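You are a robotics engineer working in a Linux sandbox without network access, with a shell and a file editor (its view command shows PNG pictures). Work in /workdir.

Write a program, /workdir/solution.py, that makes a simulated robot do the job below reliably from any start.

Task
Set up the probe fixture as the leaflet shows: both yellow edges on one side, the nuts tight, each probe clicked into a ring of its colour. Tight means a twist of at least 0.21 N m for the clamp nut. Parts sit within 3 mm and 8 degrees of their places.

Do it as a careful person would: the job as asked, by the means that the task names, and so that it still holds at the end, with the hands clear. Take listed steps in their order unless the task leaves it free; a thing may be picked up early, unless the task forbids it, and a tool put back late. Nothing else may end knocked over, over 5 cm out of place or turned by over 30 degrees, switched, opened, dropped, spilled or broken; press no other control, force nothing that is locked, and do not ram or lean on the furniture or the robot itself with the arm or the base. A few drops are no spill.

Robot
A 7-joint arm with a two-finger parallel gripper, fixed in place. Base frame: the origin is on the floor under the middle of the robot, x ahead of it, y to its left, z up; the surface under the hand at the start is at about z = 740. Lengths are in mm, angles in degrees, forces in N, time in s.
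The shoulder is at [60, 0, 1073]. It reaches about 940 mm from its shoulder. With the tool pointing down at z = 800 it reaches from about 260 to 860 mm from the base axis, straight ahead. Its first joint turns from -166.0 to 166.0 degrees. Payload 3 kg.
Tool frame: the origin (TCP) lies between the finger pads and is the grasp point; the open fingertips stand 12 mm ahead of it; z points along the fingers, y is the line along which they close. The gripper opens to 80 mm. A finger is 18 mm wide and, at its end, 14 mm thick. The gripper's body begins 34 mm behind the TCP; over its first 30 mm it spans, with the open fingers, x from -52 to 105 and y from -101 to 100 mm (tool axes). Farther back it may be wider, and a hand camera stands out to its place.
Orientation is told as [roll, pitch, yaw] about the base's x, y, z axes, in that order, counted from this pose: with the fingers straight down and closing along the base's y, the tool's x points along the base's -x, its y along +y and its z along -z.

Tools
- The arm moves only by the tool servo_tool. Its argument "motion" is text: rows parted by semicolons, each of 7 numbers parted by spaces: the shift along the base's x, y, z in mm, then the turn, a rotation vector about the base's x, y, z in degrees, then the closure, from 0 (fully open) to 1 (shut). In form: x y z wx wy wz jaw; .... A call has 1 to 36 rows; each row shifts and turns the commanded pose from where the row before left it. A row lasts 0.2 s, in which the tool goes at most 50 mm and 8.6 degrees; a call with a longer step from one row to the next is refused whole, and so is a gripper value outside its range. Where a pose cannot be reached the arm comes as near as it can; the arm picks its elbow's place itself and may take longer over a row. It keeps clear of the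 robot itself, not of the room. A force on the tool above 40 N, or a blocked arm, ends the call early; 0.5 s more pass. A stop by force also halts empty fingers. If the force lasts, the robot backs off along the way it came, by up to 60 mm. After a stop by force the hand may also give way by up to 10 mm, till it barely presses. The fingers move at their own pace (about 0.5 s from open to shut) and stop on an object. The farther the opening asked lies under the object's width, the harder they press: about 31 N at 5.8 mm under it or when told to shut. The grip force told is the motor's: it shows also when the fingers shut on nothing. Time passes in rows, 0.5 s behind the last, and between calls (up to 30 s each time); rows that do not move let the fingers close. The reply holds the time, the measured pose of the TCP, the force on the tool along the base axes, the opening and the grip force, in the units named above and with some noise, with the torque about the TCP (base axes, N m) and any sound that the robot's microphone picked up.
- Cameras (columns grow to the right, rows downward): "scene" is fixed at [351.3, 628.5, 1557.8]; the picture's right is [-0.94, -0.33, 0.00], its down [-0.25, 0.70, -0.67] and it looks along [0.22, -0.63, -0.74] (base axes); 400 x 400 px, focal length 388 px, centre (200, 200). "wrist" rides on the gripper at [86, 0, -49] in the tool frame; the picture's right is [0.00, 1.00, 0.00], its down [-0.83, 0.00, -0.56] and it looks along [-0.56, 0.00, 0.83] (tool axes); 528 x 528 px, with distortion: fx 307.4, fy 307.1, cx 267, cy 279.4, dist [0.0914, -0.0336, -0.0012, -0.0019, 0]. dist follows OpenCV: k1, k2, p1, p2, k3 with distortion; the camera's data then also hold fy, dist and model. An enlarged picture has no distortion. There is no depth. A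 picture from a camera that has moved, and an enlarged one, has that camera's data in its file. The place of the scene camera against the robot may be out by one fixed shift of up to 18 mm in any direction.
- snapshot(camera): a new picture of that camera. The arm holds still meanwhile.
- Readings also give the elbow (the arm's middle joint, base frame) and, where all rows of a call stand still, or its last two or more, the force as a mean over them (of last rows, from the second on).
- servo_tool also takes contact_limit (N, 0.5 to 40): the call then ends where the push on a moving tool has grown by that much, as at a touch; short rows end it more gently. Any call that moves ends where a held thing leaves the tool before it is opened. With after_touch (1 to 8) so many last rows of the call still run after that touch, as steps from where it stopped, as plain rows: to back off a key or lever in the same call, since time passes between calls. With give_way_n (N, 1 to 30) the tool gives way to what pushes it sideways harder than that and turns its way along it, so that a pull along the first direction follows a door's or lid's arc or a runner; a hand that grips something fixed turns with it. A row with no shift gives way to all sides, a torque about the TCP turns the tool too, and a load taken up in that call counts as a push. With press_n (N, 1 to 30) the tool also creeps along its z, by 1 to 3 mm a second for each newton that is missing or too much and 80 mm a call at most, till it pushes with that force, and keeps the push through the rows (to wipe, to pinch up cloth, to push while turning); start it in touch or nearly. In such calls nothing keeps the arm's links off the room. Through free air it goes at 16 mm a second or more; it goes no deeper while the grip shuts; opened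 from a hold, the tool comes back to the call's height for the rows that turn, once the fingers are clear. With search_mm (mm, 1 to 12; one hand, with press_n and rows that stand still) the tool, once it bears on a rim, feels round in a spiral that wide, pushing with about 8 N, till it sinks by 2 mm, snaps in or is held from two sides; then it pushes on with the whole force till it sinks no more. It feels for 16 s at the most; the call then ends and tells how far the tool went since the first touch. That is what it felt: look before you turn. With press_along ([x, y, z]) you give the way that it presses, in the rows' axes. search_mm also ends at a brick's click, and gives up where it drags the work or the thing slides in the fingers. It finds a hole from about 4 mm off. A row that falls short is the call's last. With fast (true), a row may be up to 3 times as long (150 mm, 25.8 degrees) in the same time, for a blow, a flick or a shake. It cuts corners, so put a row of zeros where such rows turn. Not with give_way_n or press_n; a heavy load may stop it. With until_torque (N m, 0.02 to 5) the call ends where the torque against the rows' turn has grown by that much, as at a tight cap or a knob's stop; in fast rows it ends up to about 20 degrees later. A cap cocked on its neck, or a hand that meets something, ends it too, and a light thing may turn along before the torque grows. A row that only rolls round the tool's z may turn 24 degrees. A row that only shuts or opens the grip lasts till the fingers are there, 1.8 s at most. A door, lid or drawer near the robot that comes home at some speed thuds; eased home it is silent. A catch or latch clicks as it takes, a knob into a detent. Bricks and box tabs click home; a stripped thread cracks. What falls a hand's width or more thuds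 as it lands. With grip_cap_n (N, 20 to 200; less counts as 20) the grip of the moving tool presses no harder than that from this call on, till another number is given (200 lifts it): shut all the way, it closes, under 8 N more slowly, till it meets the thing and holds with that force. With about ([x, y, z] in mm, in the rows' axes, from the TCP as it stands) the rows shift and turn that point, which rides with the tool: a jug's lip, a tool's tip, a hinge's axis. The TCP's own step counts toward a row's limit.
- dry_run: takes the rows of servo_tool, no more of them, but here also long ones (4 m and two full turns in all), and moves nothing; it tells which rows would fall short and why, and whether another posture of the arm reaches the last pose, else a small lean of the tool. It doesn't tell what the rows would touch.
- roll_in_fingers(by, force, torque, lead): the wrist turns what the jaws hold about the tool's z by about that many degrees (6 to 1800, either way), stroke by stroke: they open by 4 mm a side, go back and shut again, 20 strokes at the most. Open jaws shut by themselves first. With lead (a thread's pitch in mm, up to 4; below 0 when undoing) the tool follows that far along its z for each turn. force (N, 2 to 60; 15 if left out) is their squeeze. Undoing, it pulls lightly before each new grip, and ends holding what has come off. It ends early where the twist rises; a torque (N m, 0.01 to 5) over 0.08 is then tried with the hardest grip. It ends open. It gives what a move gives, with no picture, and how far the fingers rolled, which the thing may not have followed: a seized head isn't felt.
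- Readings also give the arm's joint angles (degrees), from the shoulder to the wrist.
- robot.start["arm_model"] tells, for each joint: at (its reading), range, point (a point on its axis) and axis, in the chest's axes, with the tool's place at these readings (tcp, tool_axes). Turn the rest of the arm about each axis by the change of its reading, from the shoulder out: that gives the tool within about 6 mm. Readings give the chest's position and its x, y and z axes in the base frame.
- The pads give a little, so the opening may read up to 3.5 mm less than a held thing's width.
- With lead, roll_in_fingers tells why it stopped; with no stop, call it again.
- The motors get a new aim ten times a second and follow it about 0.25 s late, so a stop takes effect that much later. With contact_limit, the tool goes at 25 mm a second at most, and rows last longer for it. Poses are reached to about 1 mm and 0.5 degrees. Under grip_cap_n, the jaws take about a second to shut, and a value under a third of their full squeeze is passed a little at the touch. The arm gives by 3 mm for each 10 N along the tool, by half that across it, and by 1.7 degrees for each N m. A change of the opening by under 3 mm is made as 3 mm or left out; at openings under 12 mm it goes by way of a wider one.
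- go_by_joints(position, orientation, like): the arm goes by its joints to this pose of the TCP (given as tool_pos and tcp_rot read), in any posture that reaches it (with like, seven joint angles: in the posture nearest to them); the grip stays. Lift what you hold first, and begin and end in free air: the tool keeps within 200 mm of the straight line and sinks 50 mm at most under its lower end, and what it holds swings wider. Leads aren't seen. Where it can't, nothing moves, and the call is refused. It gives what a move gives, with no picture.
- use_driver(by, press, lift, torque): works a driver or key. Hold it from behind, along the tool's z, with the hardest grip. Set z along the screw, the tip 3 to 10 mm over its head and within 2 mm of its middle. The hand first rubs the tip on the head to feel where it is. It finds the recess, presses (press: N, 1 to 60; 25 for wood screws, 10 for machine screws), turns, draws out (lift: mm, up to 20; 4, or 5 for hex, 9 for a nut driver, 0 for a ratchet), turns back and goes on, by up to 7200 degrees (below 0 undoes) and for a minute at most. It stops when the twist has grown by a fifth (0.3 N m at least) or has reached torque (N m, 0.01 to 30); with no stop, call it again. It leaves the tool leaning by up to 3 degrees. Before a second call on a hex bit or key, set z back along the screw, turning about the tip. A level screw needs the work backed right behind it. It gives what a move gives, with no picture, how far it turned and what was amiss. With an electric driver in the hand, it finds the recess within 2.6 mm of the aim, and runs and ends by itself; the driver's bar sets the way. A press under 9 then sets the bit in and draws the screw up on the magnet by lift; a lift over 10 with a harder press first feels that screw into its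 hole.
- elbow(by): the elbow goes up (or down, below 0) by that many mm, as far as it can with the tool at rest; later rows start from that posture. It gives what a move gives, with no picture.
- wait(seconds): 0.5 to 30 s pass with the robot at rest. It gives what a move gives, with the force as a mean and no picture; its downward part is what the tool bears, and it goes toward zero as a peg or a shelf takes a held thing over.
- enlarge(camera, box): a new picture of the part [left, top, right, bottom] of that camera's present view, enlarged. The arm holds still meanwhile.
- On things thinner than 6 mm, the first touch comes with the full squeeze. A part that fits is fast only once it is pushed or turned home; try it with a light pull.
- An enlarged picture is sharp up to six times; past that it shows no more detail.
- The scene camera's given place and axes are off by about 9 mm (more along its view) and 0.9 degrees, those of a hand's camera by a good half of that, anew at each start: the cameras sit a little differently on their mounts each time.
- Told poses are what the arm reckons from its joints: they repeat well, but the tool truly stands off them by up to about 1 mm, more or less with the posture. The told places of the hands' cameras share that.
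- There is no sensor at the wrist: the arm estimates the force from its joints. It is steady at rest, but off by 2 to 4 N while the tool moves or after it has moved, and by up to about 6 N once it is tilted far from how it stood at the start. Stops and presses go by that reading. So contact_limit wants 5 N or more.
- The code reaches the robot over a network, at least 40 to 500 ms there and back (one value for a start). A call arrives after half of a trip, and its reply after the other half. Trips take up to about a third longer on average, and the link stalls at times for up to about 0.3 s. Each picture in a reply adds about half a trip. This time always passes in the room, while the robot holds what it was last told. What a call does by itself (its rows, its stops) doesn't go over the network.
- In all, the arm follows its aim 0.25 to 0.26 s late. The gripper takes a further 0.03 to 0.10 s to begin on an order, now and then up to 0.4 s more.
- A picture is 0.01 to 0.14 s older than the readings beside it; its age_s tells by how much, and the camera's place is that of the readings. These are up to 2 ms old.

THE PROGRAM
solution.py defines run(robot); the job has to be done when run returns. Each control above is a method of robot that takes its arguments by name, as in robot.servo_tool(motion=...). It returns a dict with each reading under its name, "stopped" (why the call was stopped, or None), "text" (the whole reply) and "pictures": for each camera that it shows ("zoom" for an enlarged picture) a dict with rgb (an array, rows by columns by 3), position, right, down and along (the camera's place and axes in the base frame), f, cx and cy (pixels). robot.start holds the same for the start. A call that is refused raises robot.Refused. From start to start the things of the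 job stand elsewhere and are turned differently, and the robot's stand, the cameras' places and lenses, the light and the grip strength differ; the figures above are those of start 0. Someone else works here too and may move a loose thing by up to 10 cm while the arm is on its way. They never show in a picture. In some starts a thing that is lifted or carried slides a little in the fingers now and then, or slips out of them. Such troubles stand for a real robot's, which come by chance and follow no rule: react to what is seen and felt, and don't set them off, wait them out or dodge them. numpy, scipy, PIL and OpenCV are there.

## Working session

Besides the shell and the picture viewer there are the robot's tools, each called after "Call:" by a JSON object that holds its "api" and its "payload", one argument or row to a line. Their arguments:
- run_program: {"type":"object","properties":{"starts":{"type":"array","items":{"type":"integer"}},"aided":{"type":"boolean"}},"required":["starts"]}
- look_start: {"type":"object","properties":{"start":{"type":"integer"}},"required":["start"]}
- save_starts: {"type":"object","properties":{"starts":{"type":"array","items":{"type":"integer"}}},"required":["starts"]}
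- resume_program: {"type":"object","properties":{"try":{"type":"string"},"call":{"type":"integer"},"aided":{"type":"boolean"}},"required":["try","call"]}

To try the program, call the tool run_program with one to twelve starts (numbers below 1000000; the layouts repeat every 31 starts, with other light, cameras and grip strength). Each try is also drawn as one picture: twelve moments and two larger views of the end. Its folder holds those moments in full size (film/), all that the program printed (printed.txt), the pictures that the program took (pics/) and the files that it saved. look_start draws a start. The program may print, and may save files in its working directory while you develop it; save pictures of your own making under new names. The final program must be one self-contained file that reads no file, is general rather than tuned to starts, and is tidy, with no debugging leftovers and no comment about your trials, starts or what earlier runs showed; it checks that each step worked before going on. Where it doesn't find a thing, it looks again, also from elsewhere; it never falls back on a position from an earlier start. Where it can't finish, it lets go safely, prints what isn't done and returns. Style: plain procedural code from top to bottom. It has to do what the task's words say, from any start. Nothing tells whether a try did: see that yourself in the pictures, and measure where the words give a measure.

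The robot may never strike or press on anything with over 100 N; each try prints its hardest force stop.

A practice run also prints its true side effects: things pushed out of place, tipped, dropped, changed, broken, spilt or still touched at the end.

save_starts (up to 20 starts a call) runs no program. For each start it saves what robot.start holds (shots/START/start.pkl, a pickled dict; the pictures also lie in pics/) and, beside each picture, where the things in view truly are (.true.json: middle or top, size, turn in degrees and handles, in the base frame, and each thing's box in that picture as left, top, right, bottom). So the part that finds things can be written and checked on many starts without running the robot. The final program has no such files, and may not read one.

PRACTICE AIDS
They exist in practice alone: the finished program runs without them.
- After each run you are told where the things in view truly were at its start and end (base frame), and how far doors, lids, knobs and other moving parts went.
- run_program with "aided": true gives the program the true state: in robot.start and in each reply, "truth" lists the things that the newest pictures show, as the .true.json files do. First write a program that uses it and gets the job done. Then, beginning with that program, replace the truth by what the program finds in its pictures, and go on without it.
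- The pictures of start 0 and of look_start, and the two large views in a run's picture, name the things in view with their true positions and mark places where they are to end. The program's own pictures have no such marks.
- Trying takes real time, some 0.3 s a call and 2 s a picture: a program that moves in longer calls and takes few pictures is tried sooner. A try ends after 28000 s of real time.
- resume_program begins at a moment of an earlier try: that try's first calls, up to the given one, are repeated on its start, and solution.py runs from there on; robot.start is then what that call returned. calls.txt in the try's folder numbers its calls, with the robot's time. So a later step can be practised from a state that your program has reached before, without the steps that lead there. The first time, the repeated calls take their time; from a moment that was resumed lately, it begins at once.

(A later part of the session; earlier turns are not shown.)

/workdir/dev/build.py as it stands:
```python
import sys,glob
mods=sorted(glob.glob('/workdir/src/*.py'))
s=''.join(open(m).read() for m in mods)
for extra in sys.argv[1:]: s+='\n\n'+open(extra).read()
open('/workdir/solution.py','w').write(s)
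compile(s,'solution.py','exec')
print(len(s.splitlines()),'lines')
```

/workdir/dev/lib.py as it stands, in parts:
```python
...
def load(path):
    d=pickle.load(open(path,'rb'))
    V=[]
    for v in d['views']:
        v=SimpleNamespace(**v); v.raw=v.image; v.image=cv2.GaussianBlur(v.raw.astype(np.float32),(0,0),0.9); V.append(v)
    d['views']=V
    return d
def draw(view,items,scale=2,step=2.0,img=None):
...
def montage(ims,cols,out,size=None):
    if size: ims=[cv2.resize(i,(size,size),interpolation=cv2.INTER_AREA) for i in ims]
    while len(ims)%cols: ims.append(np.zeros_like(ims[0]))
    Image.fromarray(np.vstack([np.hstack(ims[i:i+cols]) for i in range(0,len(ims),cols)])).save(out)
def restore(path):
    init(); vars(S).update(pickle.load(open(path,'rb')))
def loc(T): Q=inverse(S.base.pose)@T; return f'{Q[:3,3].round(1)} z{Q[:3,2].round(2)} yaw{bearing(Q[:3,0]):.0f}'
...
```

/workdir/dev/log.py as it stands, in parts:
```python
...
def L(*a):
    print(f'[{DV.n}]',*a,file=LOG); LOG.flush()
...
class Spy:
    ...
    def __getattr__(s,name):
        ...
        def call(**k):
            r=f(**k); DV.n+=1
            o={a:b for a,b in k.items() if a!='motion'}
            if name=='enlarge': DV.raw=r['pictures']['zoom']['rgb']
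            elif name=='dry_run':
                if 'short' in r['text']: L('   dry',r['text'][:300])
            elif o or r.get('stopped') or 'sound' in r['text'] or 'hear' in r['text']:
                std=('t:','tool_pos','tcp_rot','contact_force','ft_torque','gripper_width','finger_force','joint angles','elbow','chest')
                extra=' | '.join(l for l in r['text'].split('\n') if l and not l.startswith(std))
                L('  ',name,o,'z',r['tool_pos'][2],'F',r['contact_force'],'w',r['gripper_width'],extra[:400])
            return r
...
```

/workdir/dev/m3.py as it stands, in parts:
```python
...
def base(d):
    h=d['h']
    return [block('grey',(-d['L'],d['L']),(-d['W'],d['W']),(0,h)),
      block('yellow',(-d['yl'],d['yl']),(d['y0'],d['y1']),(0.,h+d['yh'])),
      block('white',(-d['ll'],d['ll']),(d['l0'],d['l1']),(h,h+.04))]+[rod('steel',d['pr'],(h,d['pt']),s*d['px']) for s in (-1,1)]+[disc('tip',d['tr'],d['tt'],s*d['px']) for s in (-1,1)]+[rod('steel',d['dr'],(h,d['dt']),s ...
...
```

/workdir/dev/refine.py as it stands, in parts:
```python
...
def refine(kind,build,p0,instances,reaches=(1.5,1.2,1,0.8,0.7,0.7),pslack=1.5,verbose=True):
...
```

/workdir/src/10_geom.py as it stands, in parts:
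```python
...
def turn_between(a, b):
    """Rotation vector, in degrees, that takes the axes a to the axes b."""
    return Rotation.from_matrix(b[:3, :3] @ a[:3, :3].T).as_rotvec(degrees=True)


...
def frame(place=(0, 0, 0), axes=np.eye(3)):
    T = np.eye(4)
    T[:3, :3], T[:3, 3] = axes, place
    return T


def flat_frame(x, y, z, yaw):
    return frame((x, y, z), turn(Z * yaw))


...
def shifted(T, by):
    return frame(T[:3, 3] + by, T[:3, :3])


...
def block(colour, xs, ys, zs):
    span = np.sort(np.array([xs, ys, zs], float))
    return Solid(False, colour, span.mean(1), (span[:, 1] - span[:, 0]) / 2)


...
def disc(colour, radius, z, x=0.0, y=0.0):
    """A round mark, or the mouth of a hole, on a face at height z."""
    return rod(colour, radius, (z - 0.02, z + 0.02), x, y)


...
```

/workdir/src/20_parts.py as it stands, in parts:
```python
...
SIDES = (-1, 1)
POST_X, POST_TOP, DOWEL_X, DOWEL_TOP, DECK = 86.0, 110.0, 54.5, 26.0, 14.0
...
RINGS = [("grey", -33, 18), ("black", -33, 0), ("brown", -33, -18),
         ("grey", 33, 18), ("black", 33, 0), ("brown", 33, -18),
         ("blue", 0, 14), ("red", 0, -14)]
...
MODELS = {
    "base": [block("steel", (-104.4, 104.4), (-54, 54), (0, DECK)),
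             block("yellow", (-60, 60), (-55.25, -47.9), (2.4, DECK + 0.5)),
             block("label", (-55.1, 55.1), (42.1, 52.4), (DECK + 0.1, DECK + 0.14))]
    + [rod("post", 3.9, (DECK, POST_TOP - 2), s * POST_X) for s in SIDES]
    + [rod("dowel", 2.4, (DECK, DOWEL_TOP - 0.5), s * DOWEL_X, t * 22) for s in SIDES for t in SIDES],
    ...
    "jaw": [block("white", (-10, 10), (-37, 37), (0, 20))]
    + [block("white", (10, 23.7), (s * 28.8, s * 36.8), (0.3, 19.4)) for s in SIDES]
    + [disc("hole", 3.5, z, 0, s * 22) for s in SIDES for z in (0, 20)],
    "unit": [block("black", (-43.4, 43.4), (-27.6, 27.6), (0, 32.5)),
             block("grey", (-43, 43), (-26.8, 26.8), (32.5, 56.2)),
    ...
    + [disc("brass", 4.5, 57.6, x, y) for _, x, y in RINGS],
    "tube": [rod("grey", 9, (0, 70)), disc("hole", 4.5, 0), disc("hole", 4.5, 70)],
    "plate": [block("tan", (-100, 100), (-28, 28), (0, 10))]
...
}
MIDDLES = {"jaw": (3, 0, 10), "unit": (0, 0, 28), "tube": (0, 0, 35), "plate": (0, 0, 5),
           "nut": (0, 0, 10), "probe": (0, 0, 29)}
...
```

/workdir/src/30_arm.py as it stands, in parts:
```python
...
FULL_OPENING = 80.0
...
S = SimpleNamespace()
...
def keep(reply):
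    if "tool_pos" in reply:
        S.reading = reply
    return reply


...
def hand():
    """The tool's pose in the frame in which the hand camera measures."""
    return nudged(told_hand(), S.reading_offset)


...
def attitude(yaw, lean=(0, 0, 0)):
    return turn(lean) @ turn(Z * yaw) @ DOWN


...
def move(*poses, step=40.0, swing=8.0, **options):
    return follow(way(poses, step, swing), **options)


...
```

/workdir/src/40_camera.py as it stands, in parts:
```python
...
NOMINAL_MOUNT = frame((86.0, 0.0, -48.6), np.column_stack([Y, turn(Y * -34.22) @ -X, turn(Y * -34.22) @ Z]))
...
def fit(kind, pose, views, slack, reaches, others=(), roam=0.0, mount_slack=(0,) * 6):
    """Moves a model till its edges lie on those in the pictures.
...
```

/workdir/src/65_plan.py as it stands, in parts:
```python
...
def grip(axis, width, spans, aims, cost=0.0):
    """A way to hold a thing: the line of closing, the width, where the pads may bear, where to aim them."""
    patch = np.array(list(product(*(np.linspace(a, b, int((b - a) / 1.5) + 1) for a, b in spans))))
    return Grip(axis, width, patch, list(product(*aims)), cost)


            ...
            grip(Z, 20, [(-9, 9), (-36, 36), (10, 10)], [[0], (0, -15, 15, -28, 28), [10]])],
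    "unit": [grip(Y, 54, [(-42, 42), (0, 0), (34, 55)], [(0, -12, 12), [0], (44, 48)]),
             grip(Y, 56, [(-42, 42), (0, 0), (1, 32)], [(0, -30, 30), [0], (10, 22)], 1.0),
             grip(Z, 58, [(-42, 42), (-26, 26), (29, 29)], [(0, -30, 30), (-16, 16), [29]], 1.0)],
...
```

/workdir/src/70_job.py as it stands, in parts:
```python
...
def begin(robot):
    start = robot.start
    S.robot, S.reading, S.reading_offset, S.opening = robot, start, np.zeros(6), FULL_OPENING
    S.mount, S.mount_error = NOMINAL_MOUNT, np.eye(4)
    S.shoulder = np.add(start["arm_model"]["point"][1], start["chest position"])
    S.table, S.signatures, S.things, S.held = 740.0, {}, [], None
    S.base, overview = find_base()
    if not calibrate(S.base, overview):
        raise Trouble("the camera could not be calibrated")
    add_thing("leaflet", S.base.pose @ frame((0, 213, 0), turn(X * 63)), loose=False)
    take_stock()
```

View /workdir/m.png

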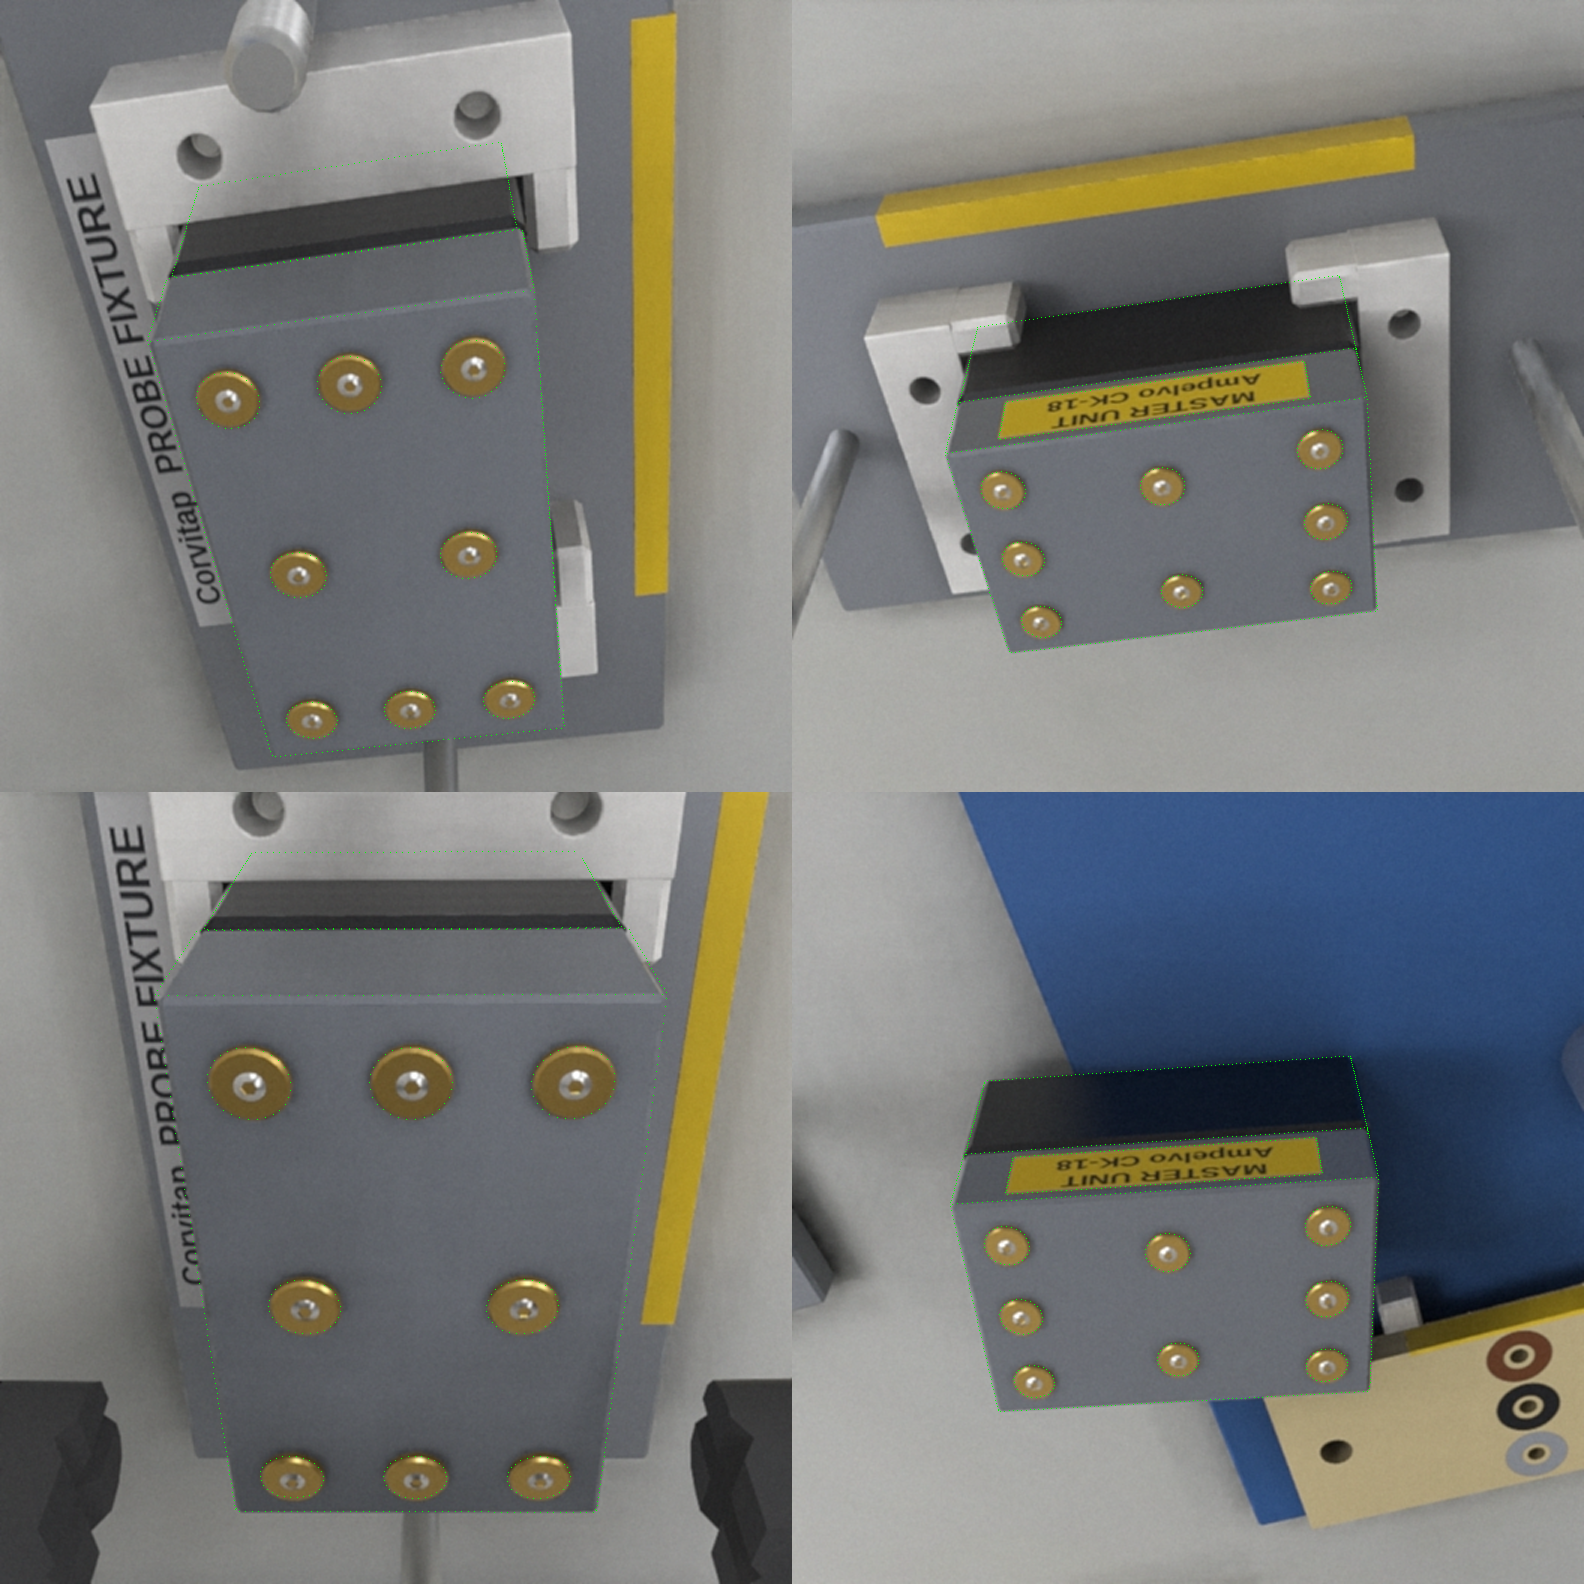

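```bash
cd /workdir && python - <<'EOF'
s=open('src/20_parts.py').read()
old=s[s.index('    "unit": ['):s.index('    "tube": [')]
new='''    "unit": [block("black", (-43.3, 43.3), (-27.1, 27.1), (0, 36.8)),
             block("grey", (-43.1, 43.1), (-27.5, 27.5), (36.8, 57.4)),
             block("yellow", (-32, 32), (-27.7, -27.6), (40, 55))]
    + [disc("brass", 4.6, 59, x, y) for _, x, y in RINGS],
'''
s=s.replace(old,new).replace('"unit": (0, 0, 28)','"unit": (0, 0, 29)')
open('src/20_parts.py','w').write(s)
EOF
cat > dev/r3.py <<'EOF'
exec(open('/workdir/dev/refine.py').read())
restore('/workdir/runs/012_start6/s0.pkl')
d=load('/workdir/runs/012_start6/views.pkl'); V={v.n:v for v in d['views']}; D=d['D']
B=shifted(S.base.pose,-2*Z)
B,sc=fit('base',B,[V[k] for k in list(V)[1:5]],[2,2,2,0,0,1],[2,1.2,1]); print(B[:3,3],sc); S.base.pose=B
jaws=[B@flat_frame(s*DOWEL_X,0,DECK,90+90*s) for s in SIDES]
oth=[(MODELS['base'],B)]
U=[(MODELS['unit'],B@flat_frame(.7,.7,14,0))]
inst=[([V[66]],jaws[0],np.array([1,1,0.05,0.05,0.05,1]),oth,D),([V[95]],jaws[1],np.array([1,1,0.05,0.05,0.05,1]),oth,D)]
inst+=[([V[k] for k in (124,128,131,134)],j,np.array([1,1,0.05,0.05,0.05,1]),oth+U,D) for j in jaws]
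inst.append(([V[k] for k in (39,42,45)],B@flat_frame(-359.2,-48.4,8,-150.4),np.array([2,2,1,0.05,0.05,1]),[],D))
def build(p):
    return ([block("white", (-p.a, p.b), (-p.W, p.W), (0, p.H))]
    + [block("white", (p.b, p.c), (s * p.y0, s * p.y1), (0.3, p.h)) for s in SIDES]
    + [disc("hole", p.r, z, 0, s * p.hy) for s in SIDES for z in (0, p.H)])
p,poses=refine('jaw',build,dict(a=10,b=10,W=37,H=20,c=23.7,y0=28.8,y1=36.8,h=19.4,r=3.5,hy=22),inst,reaches=(1.5,1.2,1,0.8,0.7))
for q in poses: print(loc(q))
ims=[]
for j,k in ((0,0),(1,0),(4,0),(4,2)):
    ims.append(draw(inst[j][0][k],[('jaw',poses[j],(0,255,0)),('base',B,(255,0,255))],scale=1.5,step=1))
montage(ims,2,'/workdir/m.png')
EOF
python dev/r3.py
```

```text
[621.87 -75.03 739.92] 0.7908733889895515
met 0.883 a=10.04 b=9.97 W=37.03 H=19.61 c=23.76 y0=28.72 y1=36.91 h=18.21 r=3.47 hy=22.04
met 0.903 a=10.04 b=9.97 W=37.03 H=19.60 c=23.71 y0=28.64 y1=36.95 h=18.15 r=3.50 hy=22.04
met 0.916 a=10.04 b=9.97 W=37.02 H=19.62 c=23.68 y0=28.63 y1=36.96 h=18.17 r=3.50 hy=22.04
met 0.917 a=10.04 b=9.97 W=37.02 H=19.62 c=23.71 y0=28.63 y1=36.97 h=18.19 r=3.50 hy=22.04
met 0.916 a=10.04 b=9.97 W=37.03 H=19.62 c=23.72 y0=28.65 y1=36.97 h=18.19 r=3.49 hy=22.04
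sd a=0.05 b=0.05 W=0.03 H=0.06 c=0.07 y0=0.04 y1=0.04 h=0.10 r=0.03 hy=0.04
[-54.9  -0.6  14. ] z[-0. -0.  1.] yaw0
[54.7 -0.  14. ] z[ 0. -0.  1.] yaw179
[-54.8   0.1  14. ] z[-0. -0.  1.] yaw1
[55.1  0.4 14. ] z[0. 0. 1.] yaw-180
[-359.4  -48.5    8.2] z[ 0. -0.  1.] yaw-150
```

View /workdir/m.png

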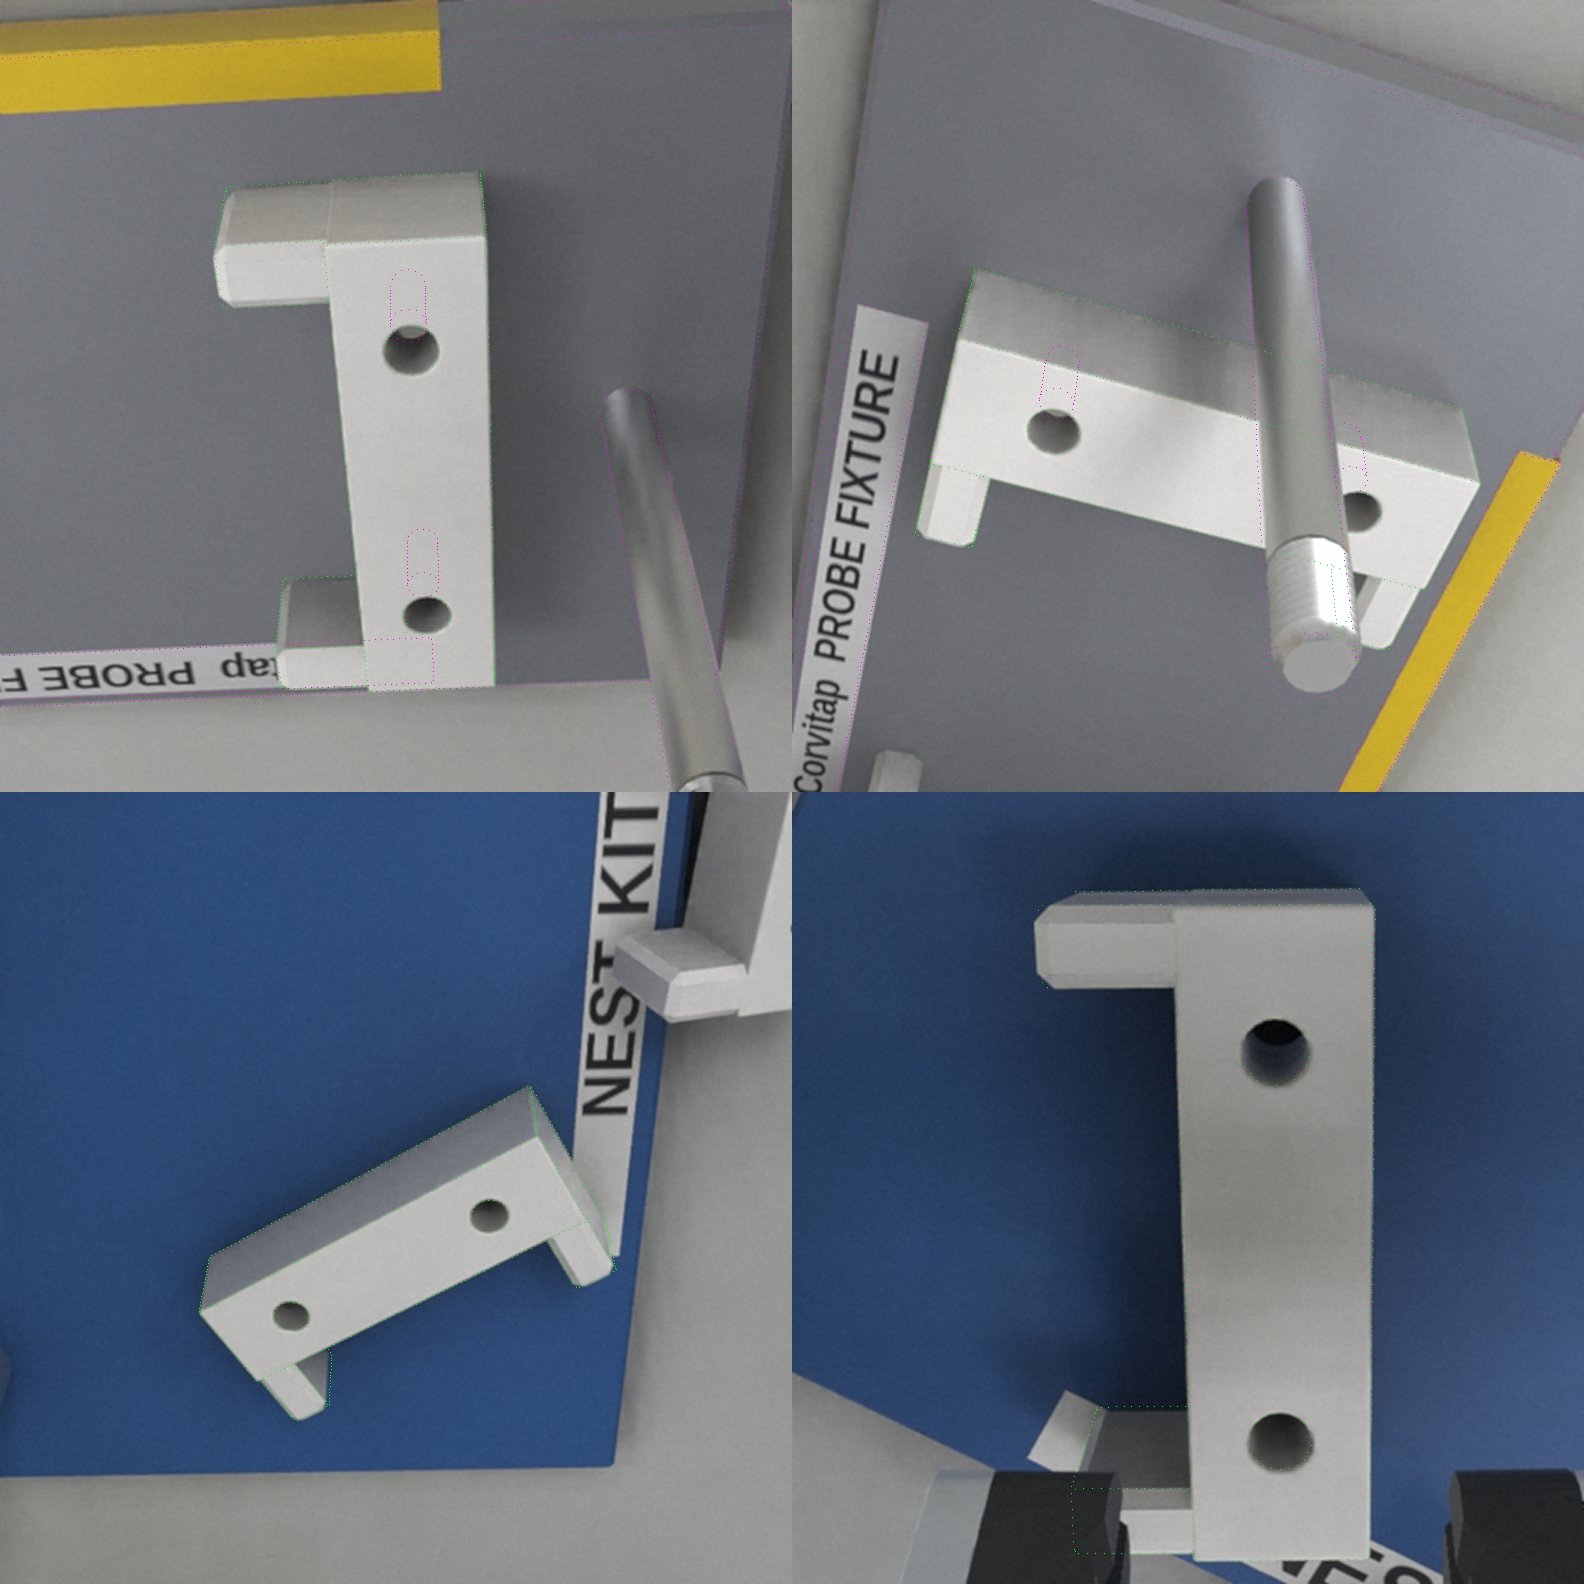

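```bash
cd /workdir && python - <<'EOF'
s=open('src/20_parts.py').read()
s=s.replace('(s * 28.8, s * 36.8), (0.3, 19.4))','(s * 28.7, s * 36.9), (0.7, 19.2))')
open('src/20_parts.py','w').write(s)
s=open('src/65_plan.py').read()
s=s.replace('grip(Y, 54, [(-42, 42), (0, 0), (34, 55)], [(0, -12, 12), [0], (44, 48)])','grip(Y, 55.5, [(-42, 42), (0, 0), (35, 57)], [(0, -12, 12), [0], (45, 49)])')
s=s.replace('grip(Y, 56, [(-42, 42), (0, 0), (1, 32)]','grip(Y, 55.5, [(-42, 42), (0, 0), (1, 34)]')
open('src/65_plan.py','w').write(s)
s=open('dev/log.py').read()
s=s.replace("'elbow','chest')","'elbow','chest','joints allow')")
open('dev/log.py','w').write(s)
EOF
cat > dev/main2.py <<'EOF'
def run(robot):
    S.robot, S.reading, S.reading_offset, S.opening = robot, robot.start, np.zeros(6), FULL_OPENING
    S.mount, S.mount_error = NOMINAL_MOUNT, np.eye(4)
    S.shoulder = np.add(robot.start["arm_model"]["point"][1], robot.start["chest position"])
    move(frame((560,0,950),attitude(0)))
    p0=hand()
    def rep(t): L(t,(hand()[:3,3]-p0[:3,3]).round(2),turn_between(p0,hand()).round(2),S.reading['contact_force'],S.reading['t'])
    def go(m,**k): keep(robot.servo_tool(motion=m,**k)); rep(m[:40]+str(k))
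    for i in range(3): keep(robot.wait(seconds=0.5)); rep('wait')
    for i in range(4): go('0 0 0 0 0 0 0')
    for i in range(6): go('0.3 0 0 0 0 0 0')
    for i in range(6): go('-0.3 0 0 0 0 0 0')
    for i in range(4): go('0 1 0 0 0 0 0')
    for i in range(4): go('0 -1 0 0 0 0 0')
    for i in range(3): go('0 0 -5 0 0 0 0')
    for i in range(3): go('0 0 5 0 0 0 0')
    for i in range(3): go(';'.join(['0 0 -1 0 0 0 0']*5),contact_limit=8)
    for i in range(3): go(';'.join(['0 0 1 0 0 0 0']*5+['0 0 0 0 0 0 0']*3))
    for i in range(3): go('20 0 0 0 0 0 0'); go('-20 0 0 0 0 0 0')
    L(S.reading['text'])
EOF
python dev/build.py dev/log.py dev/main2.py
```

```text
1542 lines
```

Call:
{"api": "run_program", "payload": {
  "starts": [6],
  "aided": true
}}

```text
start 6: the program ran to its end; ended at 46 s after 46 calls; force stops 0; side effects: none; picture: runs/013_start6/film.png
truly, at the start (base frame, mm): nest jaw middle [568.0, 290.0, 758.0], turned -60.0 degrees; spacer tube middle [665.0, 320.0, 783.0], turned 90.0 degrees; nest jaw middle [511.0, 200.0, 756.0], turned 176.0 degrees; spacer tube middle [672.0, 234.0, 783.0], turned 126.0 degrees; master unit middle [670.0, 130.0, 777.0], turned -104.0 degrees; probe plate middle [755.0, 235.0, 765.0], turned -90.0 degrees; clamp nut middle [800.0, -243.0, 748.0], turned 92.0 degrees; clamp nut middle [689.0, -325.0, 756.0], turned 64.0 degrees; brown probe middle [565.0, -406.0, 754.0], turned 102.0 degrees; black probe middle [621.0, -316.0, 754.0], turned 17.0 degrees; grey probe middle [602.0, -425.0, 754.0], turned 127.0 degrees; brown probe middle [617.0, -353.0, 754.0], turned 119.0 degrees; black probe middle [695.0, -461.0, 754.0], turned 48.0 degrees; grey probe middle [676.0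, -419.0, 754.0], turned 5.0 degrees; red probe middle [609.0, -475.0, 754.0], turned 55.0 degrees; blue probe middle [555.0, -477.0, 754.0], turned 78.0 degrees
truly, at the end (base frame, mm): nest jaw middle [568.0, 290.0, 758.0], turned -60.0 degrees; nest jaw middle [511.0, 200.0, 756.0], turned 176.0 degrees; spacer tube middle [672.0, 234.0, 783.0], turned 126.0 degrees; master unit middle [670.0, 130.0, 777.0], turned -104.0 degrees; probe plate middle [755.0, 235.0, 765.0], turned -90.0 degrees; clamp nut middle [800.0, -243.0, 748.0], turned 92.0 degrees; clamp nut middle [689.0, -325.0, 756.0], turned 64.0 degrees; brown probe middle [565.0, -406.0, 754.0], turned 102.0 degrees; black probe middle [621.0, -316.0, 754.0], turned 17.0 degrees; grey probe middle [602.0, -425.0, 754.0], turned 127.0 degrees; brown probe middle [617.0, -353.0, 754.0], turned 119.0 degrees; black probe middle [695.0, -461.0, 754.0], turned 48.0 degrees; grey probe middle [676.0, -419.0, 754.0], turned 5.0 degrees; red probe middle [609.0, -475.0, 754.0], turned 55.0 degrees; blue probe middle [555.0, -477.0, 754.0], turned 78.0 degrees; fixture base middle [620.0, -75.0, 794.0], turned -90.0 degrees
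```

```bash
cd /workdir && cut -c1-160 runs/013_start6/log.txt
```

```text
[0] wait [-0.2 -0.1  0.3] [ 0.  -0.3  0. ] [0.3, -0.9, 1.3] 2.9
[0] wait [-0.2 -0.2  0.3] [ 0.  -0.3  0. ] [0.3, -0.9, 1.4] 4.0
[0] wait [-0.2 -0.2  0.3] [ 0.  -0.3  0. ] [0.3, -0.9, 1.3] 5.1
[0] 0 0 0 0 0 0 0{} [-0.2 -0.1  0.3] [ 0.  -0.3  0. ] [0.3, -0.9, 1.3] 5.9
[0] 0 0 0 0 0 0 0{} [-0.2 -0.1  0.3] [ 0.  -0.3  0. ] [0.3, -0.8, 1.3] 6.7
[0] 0 0 0 0 0 0 0{} [-0.2 -0.1  0.3] [ 0.  -0.3  0. ] [0.3, -0.9, 1.4] 7.5
[0] 0 0 0 0 0 0 0{} [-0.2 -0.1  0.3] [ 0.  -0.3  0. ] [0.4, -0.9, 1.3] 8.3
[0] 0.3 0 0 0 0 0 0{} [0.9 0.2 0.4] [ 0.  -0.3  0. ] [0.1, -0.8, 2.0] 9.2
[0] 0.3 0 0 0 0 0 0{} [0.9 0.  0.4] [ 0.  -0.3  0. ] [0.2, -0.8, 1.9] 10.0
[0] 0.3 0 0 0 0 0 0{} [0.9 0.  0.4] [ 0.  -0.3  0. ] [0.2, -0.8, 1.9] 10.8
[0] 0.3 0 0 0 0 0 0{} [ 1.8 -0.6  0.6] [ 0.  -0.3  0. ] [-0.5, -1.1, 1.5] 11.6
[0] 0.3 0 0 0 0 0 0{} [ 1.8 -0.5  0.6] [ 0.  -0.3  0. ] [-0.5, -1.1, 1.5] 12.4
[0] 0.3 0 0 0 0 0 0{} [ 1.8 -0.5  0.6] [ 0.  -0.3  0. ] [-0.5, -1.1, 1.5] 13.2
[0] -0.3 0 0 0 0 0 0{} [ 1.8 -0.5  0.6] [ 0.  -0.3  0. ] [-0.5, -1.1, 1.5] 14.1
[0] -0.3 0 0 0 0 0 0{} [ 1.8 -0.5  0.6] [ 0.  -0.3  0. ] [-0.5, -1.1, 1.4] 14.9
[0] -0.3 0 0 0 0 0 0{} [ 1.8 -0.5  0.6] [ 0.  -0.3  0. ] [-0.5, -1.1, 1.5] 15.7
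[0] -0.3 0 0 0 0 0 0{} [ 1.  -0.2  0.5] [ 0.  -0.3  0. ] [0.0, -1.6, 1.7] 16.5
[0] -0.3 0 0 0 0 0 0{} [ 1.1 -0.2  0.6] [ 0.  -0.3  0. ] [0.0, -1.6, 1.8] 17.3
[0] -0.3 0 0 0 0 0 0{} [ 1.  -0.2  0.6] [ 0.  -0.3  0. ] [-0.1, -1.7, 1.8] 18.1
[0] 0 1 0 0 0 0 0{} [0.1 1.2 0.4] [ 0.  -0.3  0. ] [0.5, -1.6, 2.1] 18.9
[0] 0 1 0 0 0 0 0{} [0.4 2.2 0.5] [ 0.  -0.3  0. ] [0.4, -1.8, 1.3] 19.8
[0] 0 1 0 0 0 0 0{} [1.  3.2 0.5] [ 0.  -0.3  0. ] [0.3, -1.8, 1.2] 20.6
[0] 0 1 0 0 0 0 0{} [0.7 4.5 0.3] [ 0.  -0.3  0. ] [0.7, -1.4, 1.2] 21.4
[0] 0 -1 0 0 0 0 0{} [1.  3.  0.4] [ 0.  -0.3  0. ] [0.1, -0.3, 1.2] 22.2
[0] 0 -1 0 0 0 0 0{} [0.5 1.9 0.3] [ 0.  -0.3  0. ] [0.0, -0.1, 1.5] 23.0
[0] 0 -1 0 0 0 0 0{} [0.1 1.1 0.5] [ 0.  -0.3  0. ] [-0.1, -0.3, 1.6] 23.8
[0] 0 -1 0 0 0 0 0{} [ 0.6 -0.1  0.4] [ 0.  -0.3  0. ] [-0.2, 0.2, 1.5] 24.6
[0] 0 0 -5 0 0 0 0{} [ 0.9  0.  -4. ] [ 0.  -0.3  0. ] [-0.5, -0.7, 2.5] 25.4
[0] 0 0 -5 0 0 0 0{} [ 0.6 -0.2 -9.2] [ 0.  -0.3  0. ] [0.1, -1.0, 1.7] 26.3
[0] 0 0 -5 0 0 0 0{} [  0.8  -0.3 -14.6] [ 0.  -0.3  0. ] [0.4, -1.7, 0.8] 27.1
[0] 0 0 5 0 0 0 0{} [ 0.7 -0.2 -9.1] [ 0.  -0.3  0. ] [1.3, -1.5, 0.4] 27.9
[0] 0 0 5 0 0 0 0{} [ 0.4 -0.3 -4.1] [ 0.  -0.3  0. ] [1.6, -1.3, 0.0] 28.7
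[0] 0 0 5 0 0 0 0{} [ 0.3 -0.2  0.6] [ 0.  -0.3  0. ] [0.4, -1.5, 0.6] 29.5
[0] 0 0 -1 0 0 0 0;0 0 -1 0 0 0 0;0 0 -1 0 0{'contact_limit': 8} [ 0.7 -0.3 -4.2] [ 0.  -0.3  0. ] [0.6, -1.8, 1.1] 31.1
[0] 0 0 -1 0 0 0 0;0 0 -1 0 0 0 0;0 0 -1 0 0{'contact_limit': 8} [ 1.  -0.1 -9.2] [ 0.  -0.3  0. ] [1.3, -1.5, 1.4] 32.7
[0] 0 0 -1 0 0 0 0;0 0 -1 0 0 0 0;0 0 -1 0 0{'contact_limit': 8} [  0.8   0.  -14.2] [ 0.  -0.3  0. ] [0.2, -0.7, 1.3] 34.4
[0] 0 0 1 0 0 0 0;0 0 1 0 0 0 0;0 0 1 0 0 0 {} [ 0.7 -0.3 -9.5] [ 0.  -0.3  0. ] [-1.0, -0.7, -0.6] 36.6
[0] 0 0 1 0 0 0 0;0 0 1 0 0 0 0;0 0 1 0 0 0 {} [ 0.5  0.  -4.3] [ 0.  -0.3  0. ] [-0.2, 0.1, -1.0] 38.8
[0] 0 0 1 0 0 0 0;0 0 1 0 0 0 0;0 0 1 0 0 0 {} [0.4 0.  0.6] [ 0.  -0.3  0. ] [-0.3, -0.2, -0.4] 41.0
[0] 20 0 0 0 0 0 0{} [20.4 -0.5  0.9] [ 0.  -0.2  0. ] [0.0, -1.1, 1.3] 41.8
[0] -20 0 0 0 0 0 0{} [-0.2  0.2  0.4] [ 0.  -0.3  0. ] [-0.1, -1.0, 0.7] 42.6
[0] 20 0 0 0 0 0 0{} [20.2 -0.1  0.8] [ 0.  -0.2  0. ] [-1.3, -1.7, 0.1] 43.4
[0] -20 0 0 0 0 0 0{} [ 0.8 -0.2  0.5] [ 0.  -0.3  0. ] [-0.8, 0.0, 1.8] 44.2
[0] 20 0 0 0 0 0 0{} [20.4  0.5  0.7] [ 0.  -0.2  0. ] [-0.9, -0.2, 0.3] 45.0
[0] -20 0 0 0 0 0 0{} [ 0.7 -0.1  0. ] [ 0.  -0.3  0. ] [1.9, -1.6, 1.4] 45.8
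[0] t: 45.8
tool_pos: [560.1, -0.7, 949.2]
tcp_rot: [0.0, -0.1, 0.1]
contact_force: [1.9, -1.6, 1.4]
ft_torque: [0.28, 0.07, 0.03]
gripper_width: 79.9
finger_force: 0.0
joint angles: [9.4, 2.0, -9.5, 136.0, 0.5, 41.9, -0.5]
elbow: [153.0, 2.0, 1386.0]
joints allow a turn about the tool's z of: [120.0, -200.0]
chest position: [-0.1, -0.1, 1072.9]
chest axes: [[1.0, 0.0, 0.0], [0.0, 1.0, 0.0], [0.0, 0.0, 1.0]]
```

```bash
cd /workdir && cat dev/t8.py | head -60; python - <<'EOF'
import json,numpy as np
for s in range(31):
    T={}
    for f in ('scene','wrist'):
        for t in json.load(open(f'/workdir/shots/{s}/pics/000_{f}.true.json')): T[(t['name'],tuple(t['centre']))]=t
    import pickle
    st=pickle.load(open(f'/workdir/shots/{s}/start.pkl','rb'))
    sh=np.add(st["arm_model"]["point"][1], st["chest position"])
    out=[]
    for t in T.values():
        d=np.hypot(*(np.array(t['centre'])-sh)[:2])
        if d>770 or t['name']=='fixture base': out.append(f"{t['name'].split()[-1]}:{d:.0f}"+(f"@{t['centre'][:2]}y{t['yaw']}" if t['name'] in('probe plate',) else ''))
    print(s,sh.round(),len(T),' '.join(out))
EOF
```

```text
exec(open('/workdir/dev/lib.py').read())
restore('runs/011_start6/s0.pkl'); B=S.base.pose
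S.things=[t for t in S.things if t.merit>.62]
th=stock('jaw',None)[0]
for s in SIDES:
    seat=B@flat_frame(s*DOWEL_X,0,DECK,90+90*s)
    print(show(best_move(th,th.pose,[(0,p) for p in either_way('jaw',seat)])))
seat=B@flat_frame(-DOWEL_X,0,DECK,0); sc=surroundings(th)
for c,at,src,w in grasps('jaw',th.pose)[:400:12]:
    g=seat@inverse(src)@at
    print(round(c,2),w,loc(g),why(at,w,sc),why(g,w,sc))Traceback (most recent call last):
  File "<stdin>", line 5, in <module>
TypeError: string indices must be integers, not 'str'
```

```bash
cd /workdir && python - <<'EOF'
import json,numpy as np,pickle
for s in range(31):
    T={}
    for f in ('scene','wrist'):
        d=json.load(open(f'/workdir/shots/{s}/pics/000_{f}.true.json'))
        for t in d['things']: T[(t['name'],tuple(t['centre']))]=t
    st=pickle.load(open(f'/workdir/shots/{s}/start.pkl','rb'))
    sh=np.add(st["arm_model"]["point"][1], st["chest position"])
    out=[]
    for t in T.values():
        d=np.hypot(*(np.array(t['centre'])-sh)[:2])
        if d>760 or t['name']=='fixture base': out.append(f"{t['name'].split()[-1]}:{d:.0f}"+(f"@{t['centre'][:2]}y{t['yaw']}" if t['name'] in('probe plate',) else ''))
    print(s,sh.round(),len(T),' '.join(out))
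EOF
```

```text
0 [  60.    0. 1073.] 16 plate:767@[767.0, 297.0]y-87.0 probe:823
1 [  60.    0. 1073.] 16 nut:837 probe:857 probe:774
2 [  60.   -0. 1073.] 16 tube:836 tube:766 plate:795@[755.0, 385.0]y-90.0 nut:790
3 [  60.   -0. 1073.] 16 plate:775@[752.0, 348.0]y-87.0
4 [  60.    0. 1073.] 16 jaw:776 tube:864 tube:780 plate:877@[286.0, 847.0]y-43.0 nut:830
5 [  60.    0. 1073.] 16 nut:834 probe:773 probe:771
6 [  60.   -0. 1073.] 16 nut:779 probe:785
7 [  60.   -0. 1073.] 16 nut:804 base:560
8 [  60.    0. 1073.] 16 nut:798
9 [  60.   -0. 1073.] 16 tube:800 tube:858 plate:771@[771.0, -297.0]y-135.0 nut:860 probe:780
10 [  60.    0. 1073.] 16 tube:763 plate:811@[403.0, 735.0]y-45.0 nut:808 probe:761 probe:804 probe:773
11 [  60.   -0. 1073.] 16 tube:832 plate:772@[755.0, 335.0]y-90.0 nut:818 nut:772
12 [  60.   -0. 1073.] 16 tube:846 tube:849 plate:881@[286.0, 851.0]y-42.0 nut:792 nut:799
13 [  60.   -0. 1073.] 16 tube:789 tube:821 plate:820@[755.0, 435.0]y-90.0 nut:795
14 [  60.    0. 1073.] 16 tube:816 tube:805 plate:820@[755.0, 435.0]y-90.0 probe:776
15 [  60.    0. 1073.] 16 tube:815 plate:761@[766.0, 285.0]y-90.0 nut:862 base:561
16 [  60.    0. 1073.] 16 nut:765 nut:844 probe:823
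17 [  60.    0. 1073.] 16 tube:767 plate:797@[763.0, 375.0]y-90.0 nut:785
18 [  60.    0. 1073.] 16 plate:822@[369.0, 762.0]y-38.0 nut:780 nut:783 probe:854
19 [  60.   -0. 1073.] 16 tube:789 plate:875@[280.0, 847.0]y-42.0 nut:765 nut:811 base:639
20 [  60.   -0. 1073.] 16 plate:800@[764.0, 381.0]y-90.0 probe:797
21 [  60.    0. 1073.] 16 tube:846 tube:772 plate:794@[755.0, 385.0]y-90.0 nut:776
22 [  60.   -0. 1073.] 16 jaw:776 tube:820 tube:761 plate:874@[311.0, 837.0]y-51.0 nut:833 nut:792 probe:793
23 [  60.    0. 1073.] 16 nut:819
24 [  60.    0. 1073.] 16 nut:843
25 [  60.    0. 1073.] 16 plate:786@[763.0, 351.0]y-89.0 nut:795
26 [  60.    0. 1073.] 16 tube:800 plate:811@[403.0, 735.0]y-45.0 nut:762 nut:847 probe:777 probe:792 probe:811
27 [  60.   -0. 1073.] 16 tube:782 plate:829@[368.0, 770.0]y-47.0 nut:816
28 [  60.    0. 1073.] 16 nut:878 probe:777
29 [  60.    0. 1073.] 16 jaw:770 tube:779 tube:803 plate:867@[321.0, 827.0]y-47.0 nut:799 nut:801 probe:856
30 [  60.    0. 1073.] 16 nut:864
```

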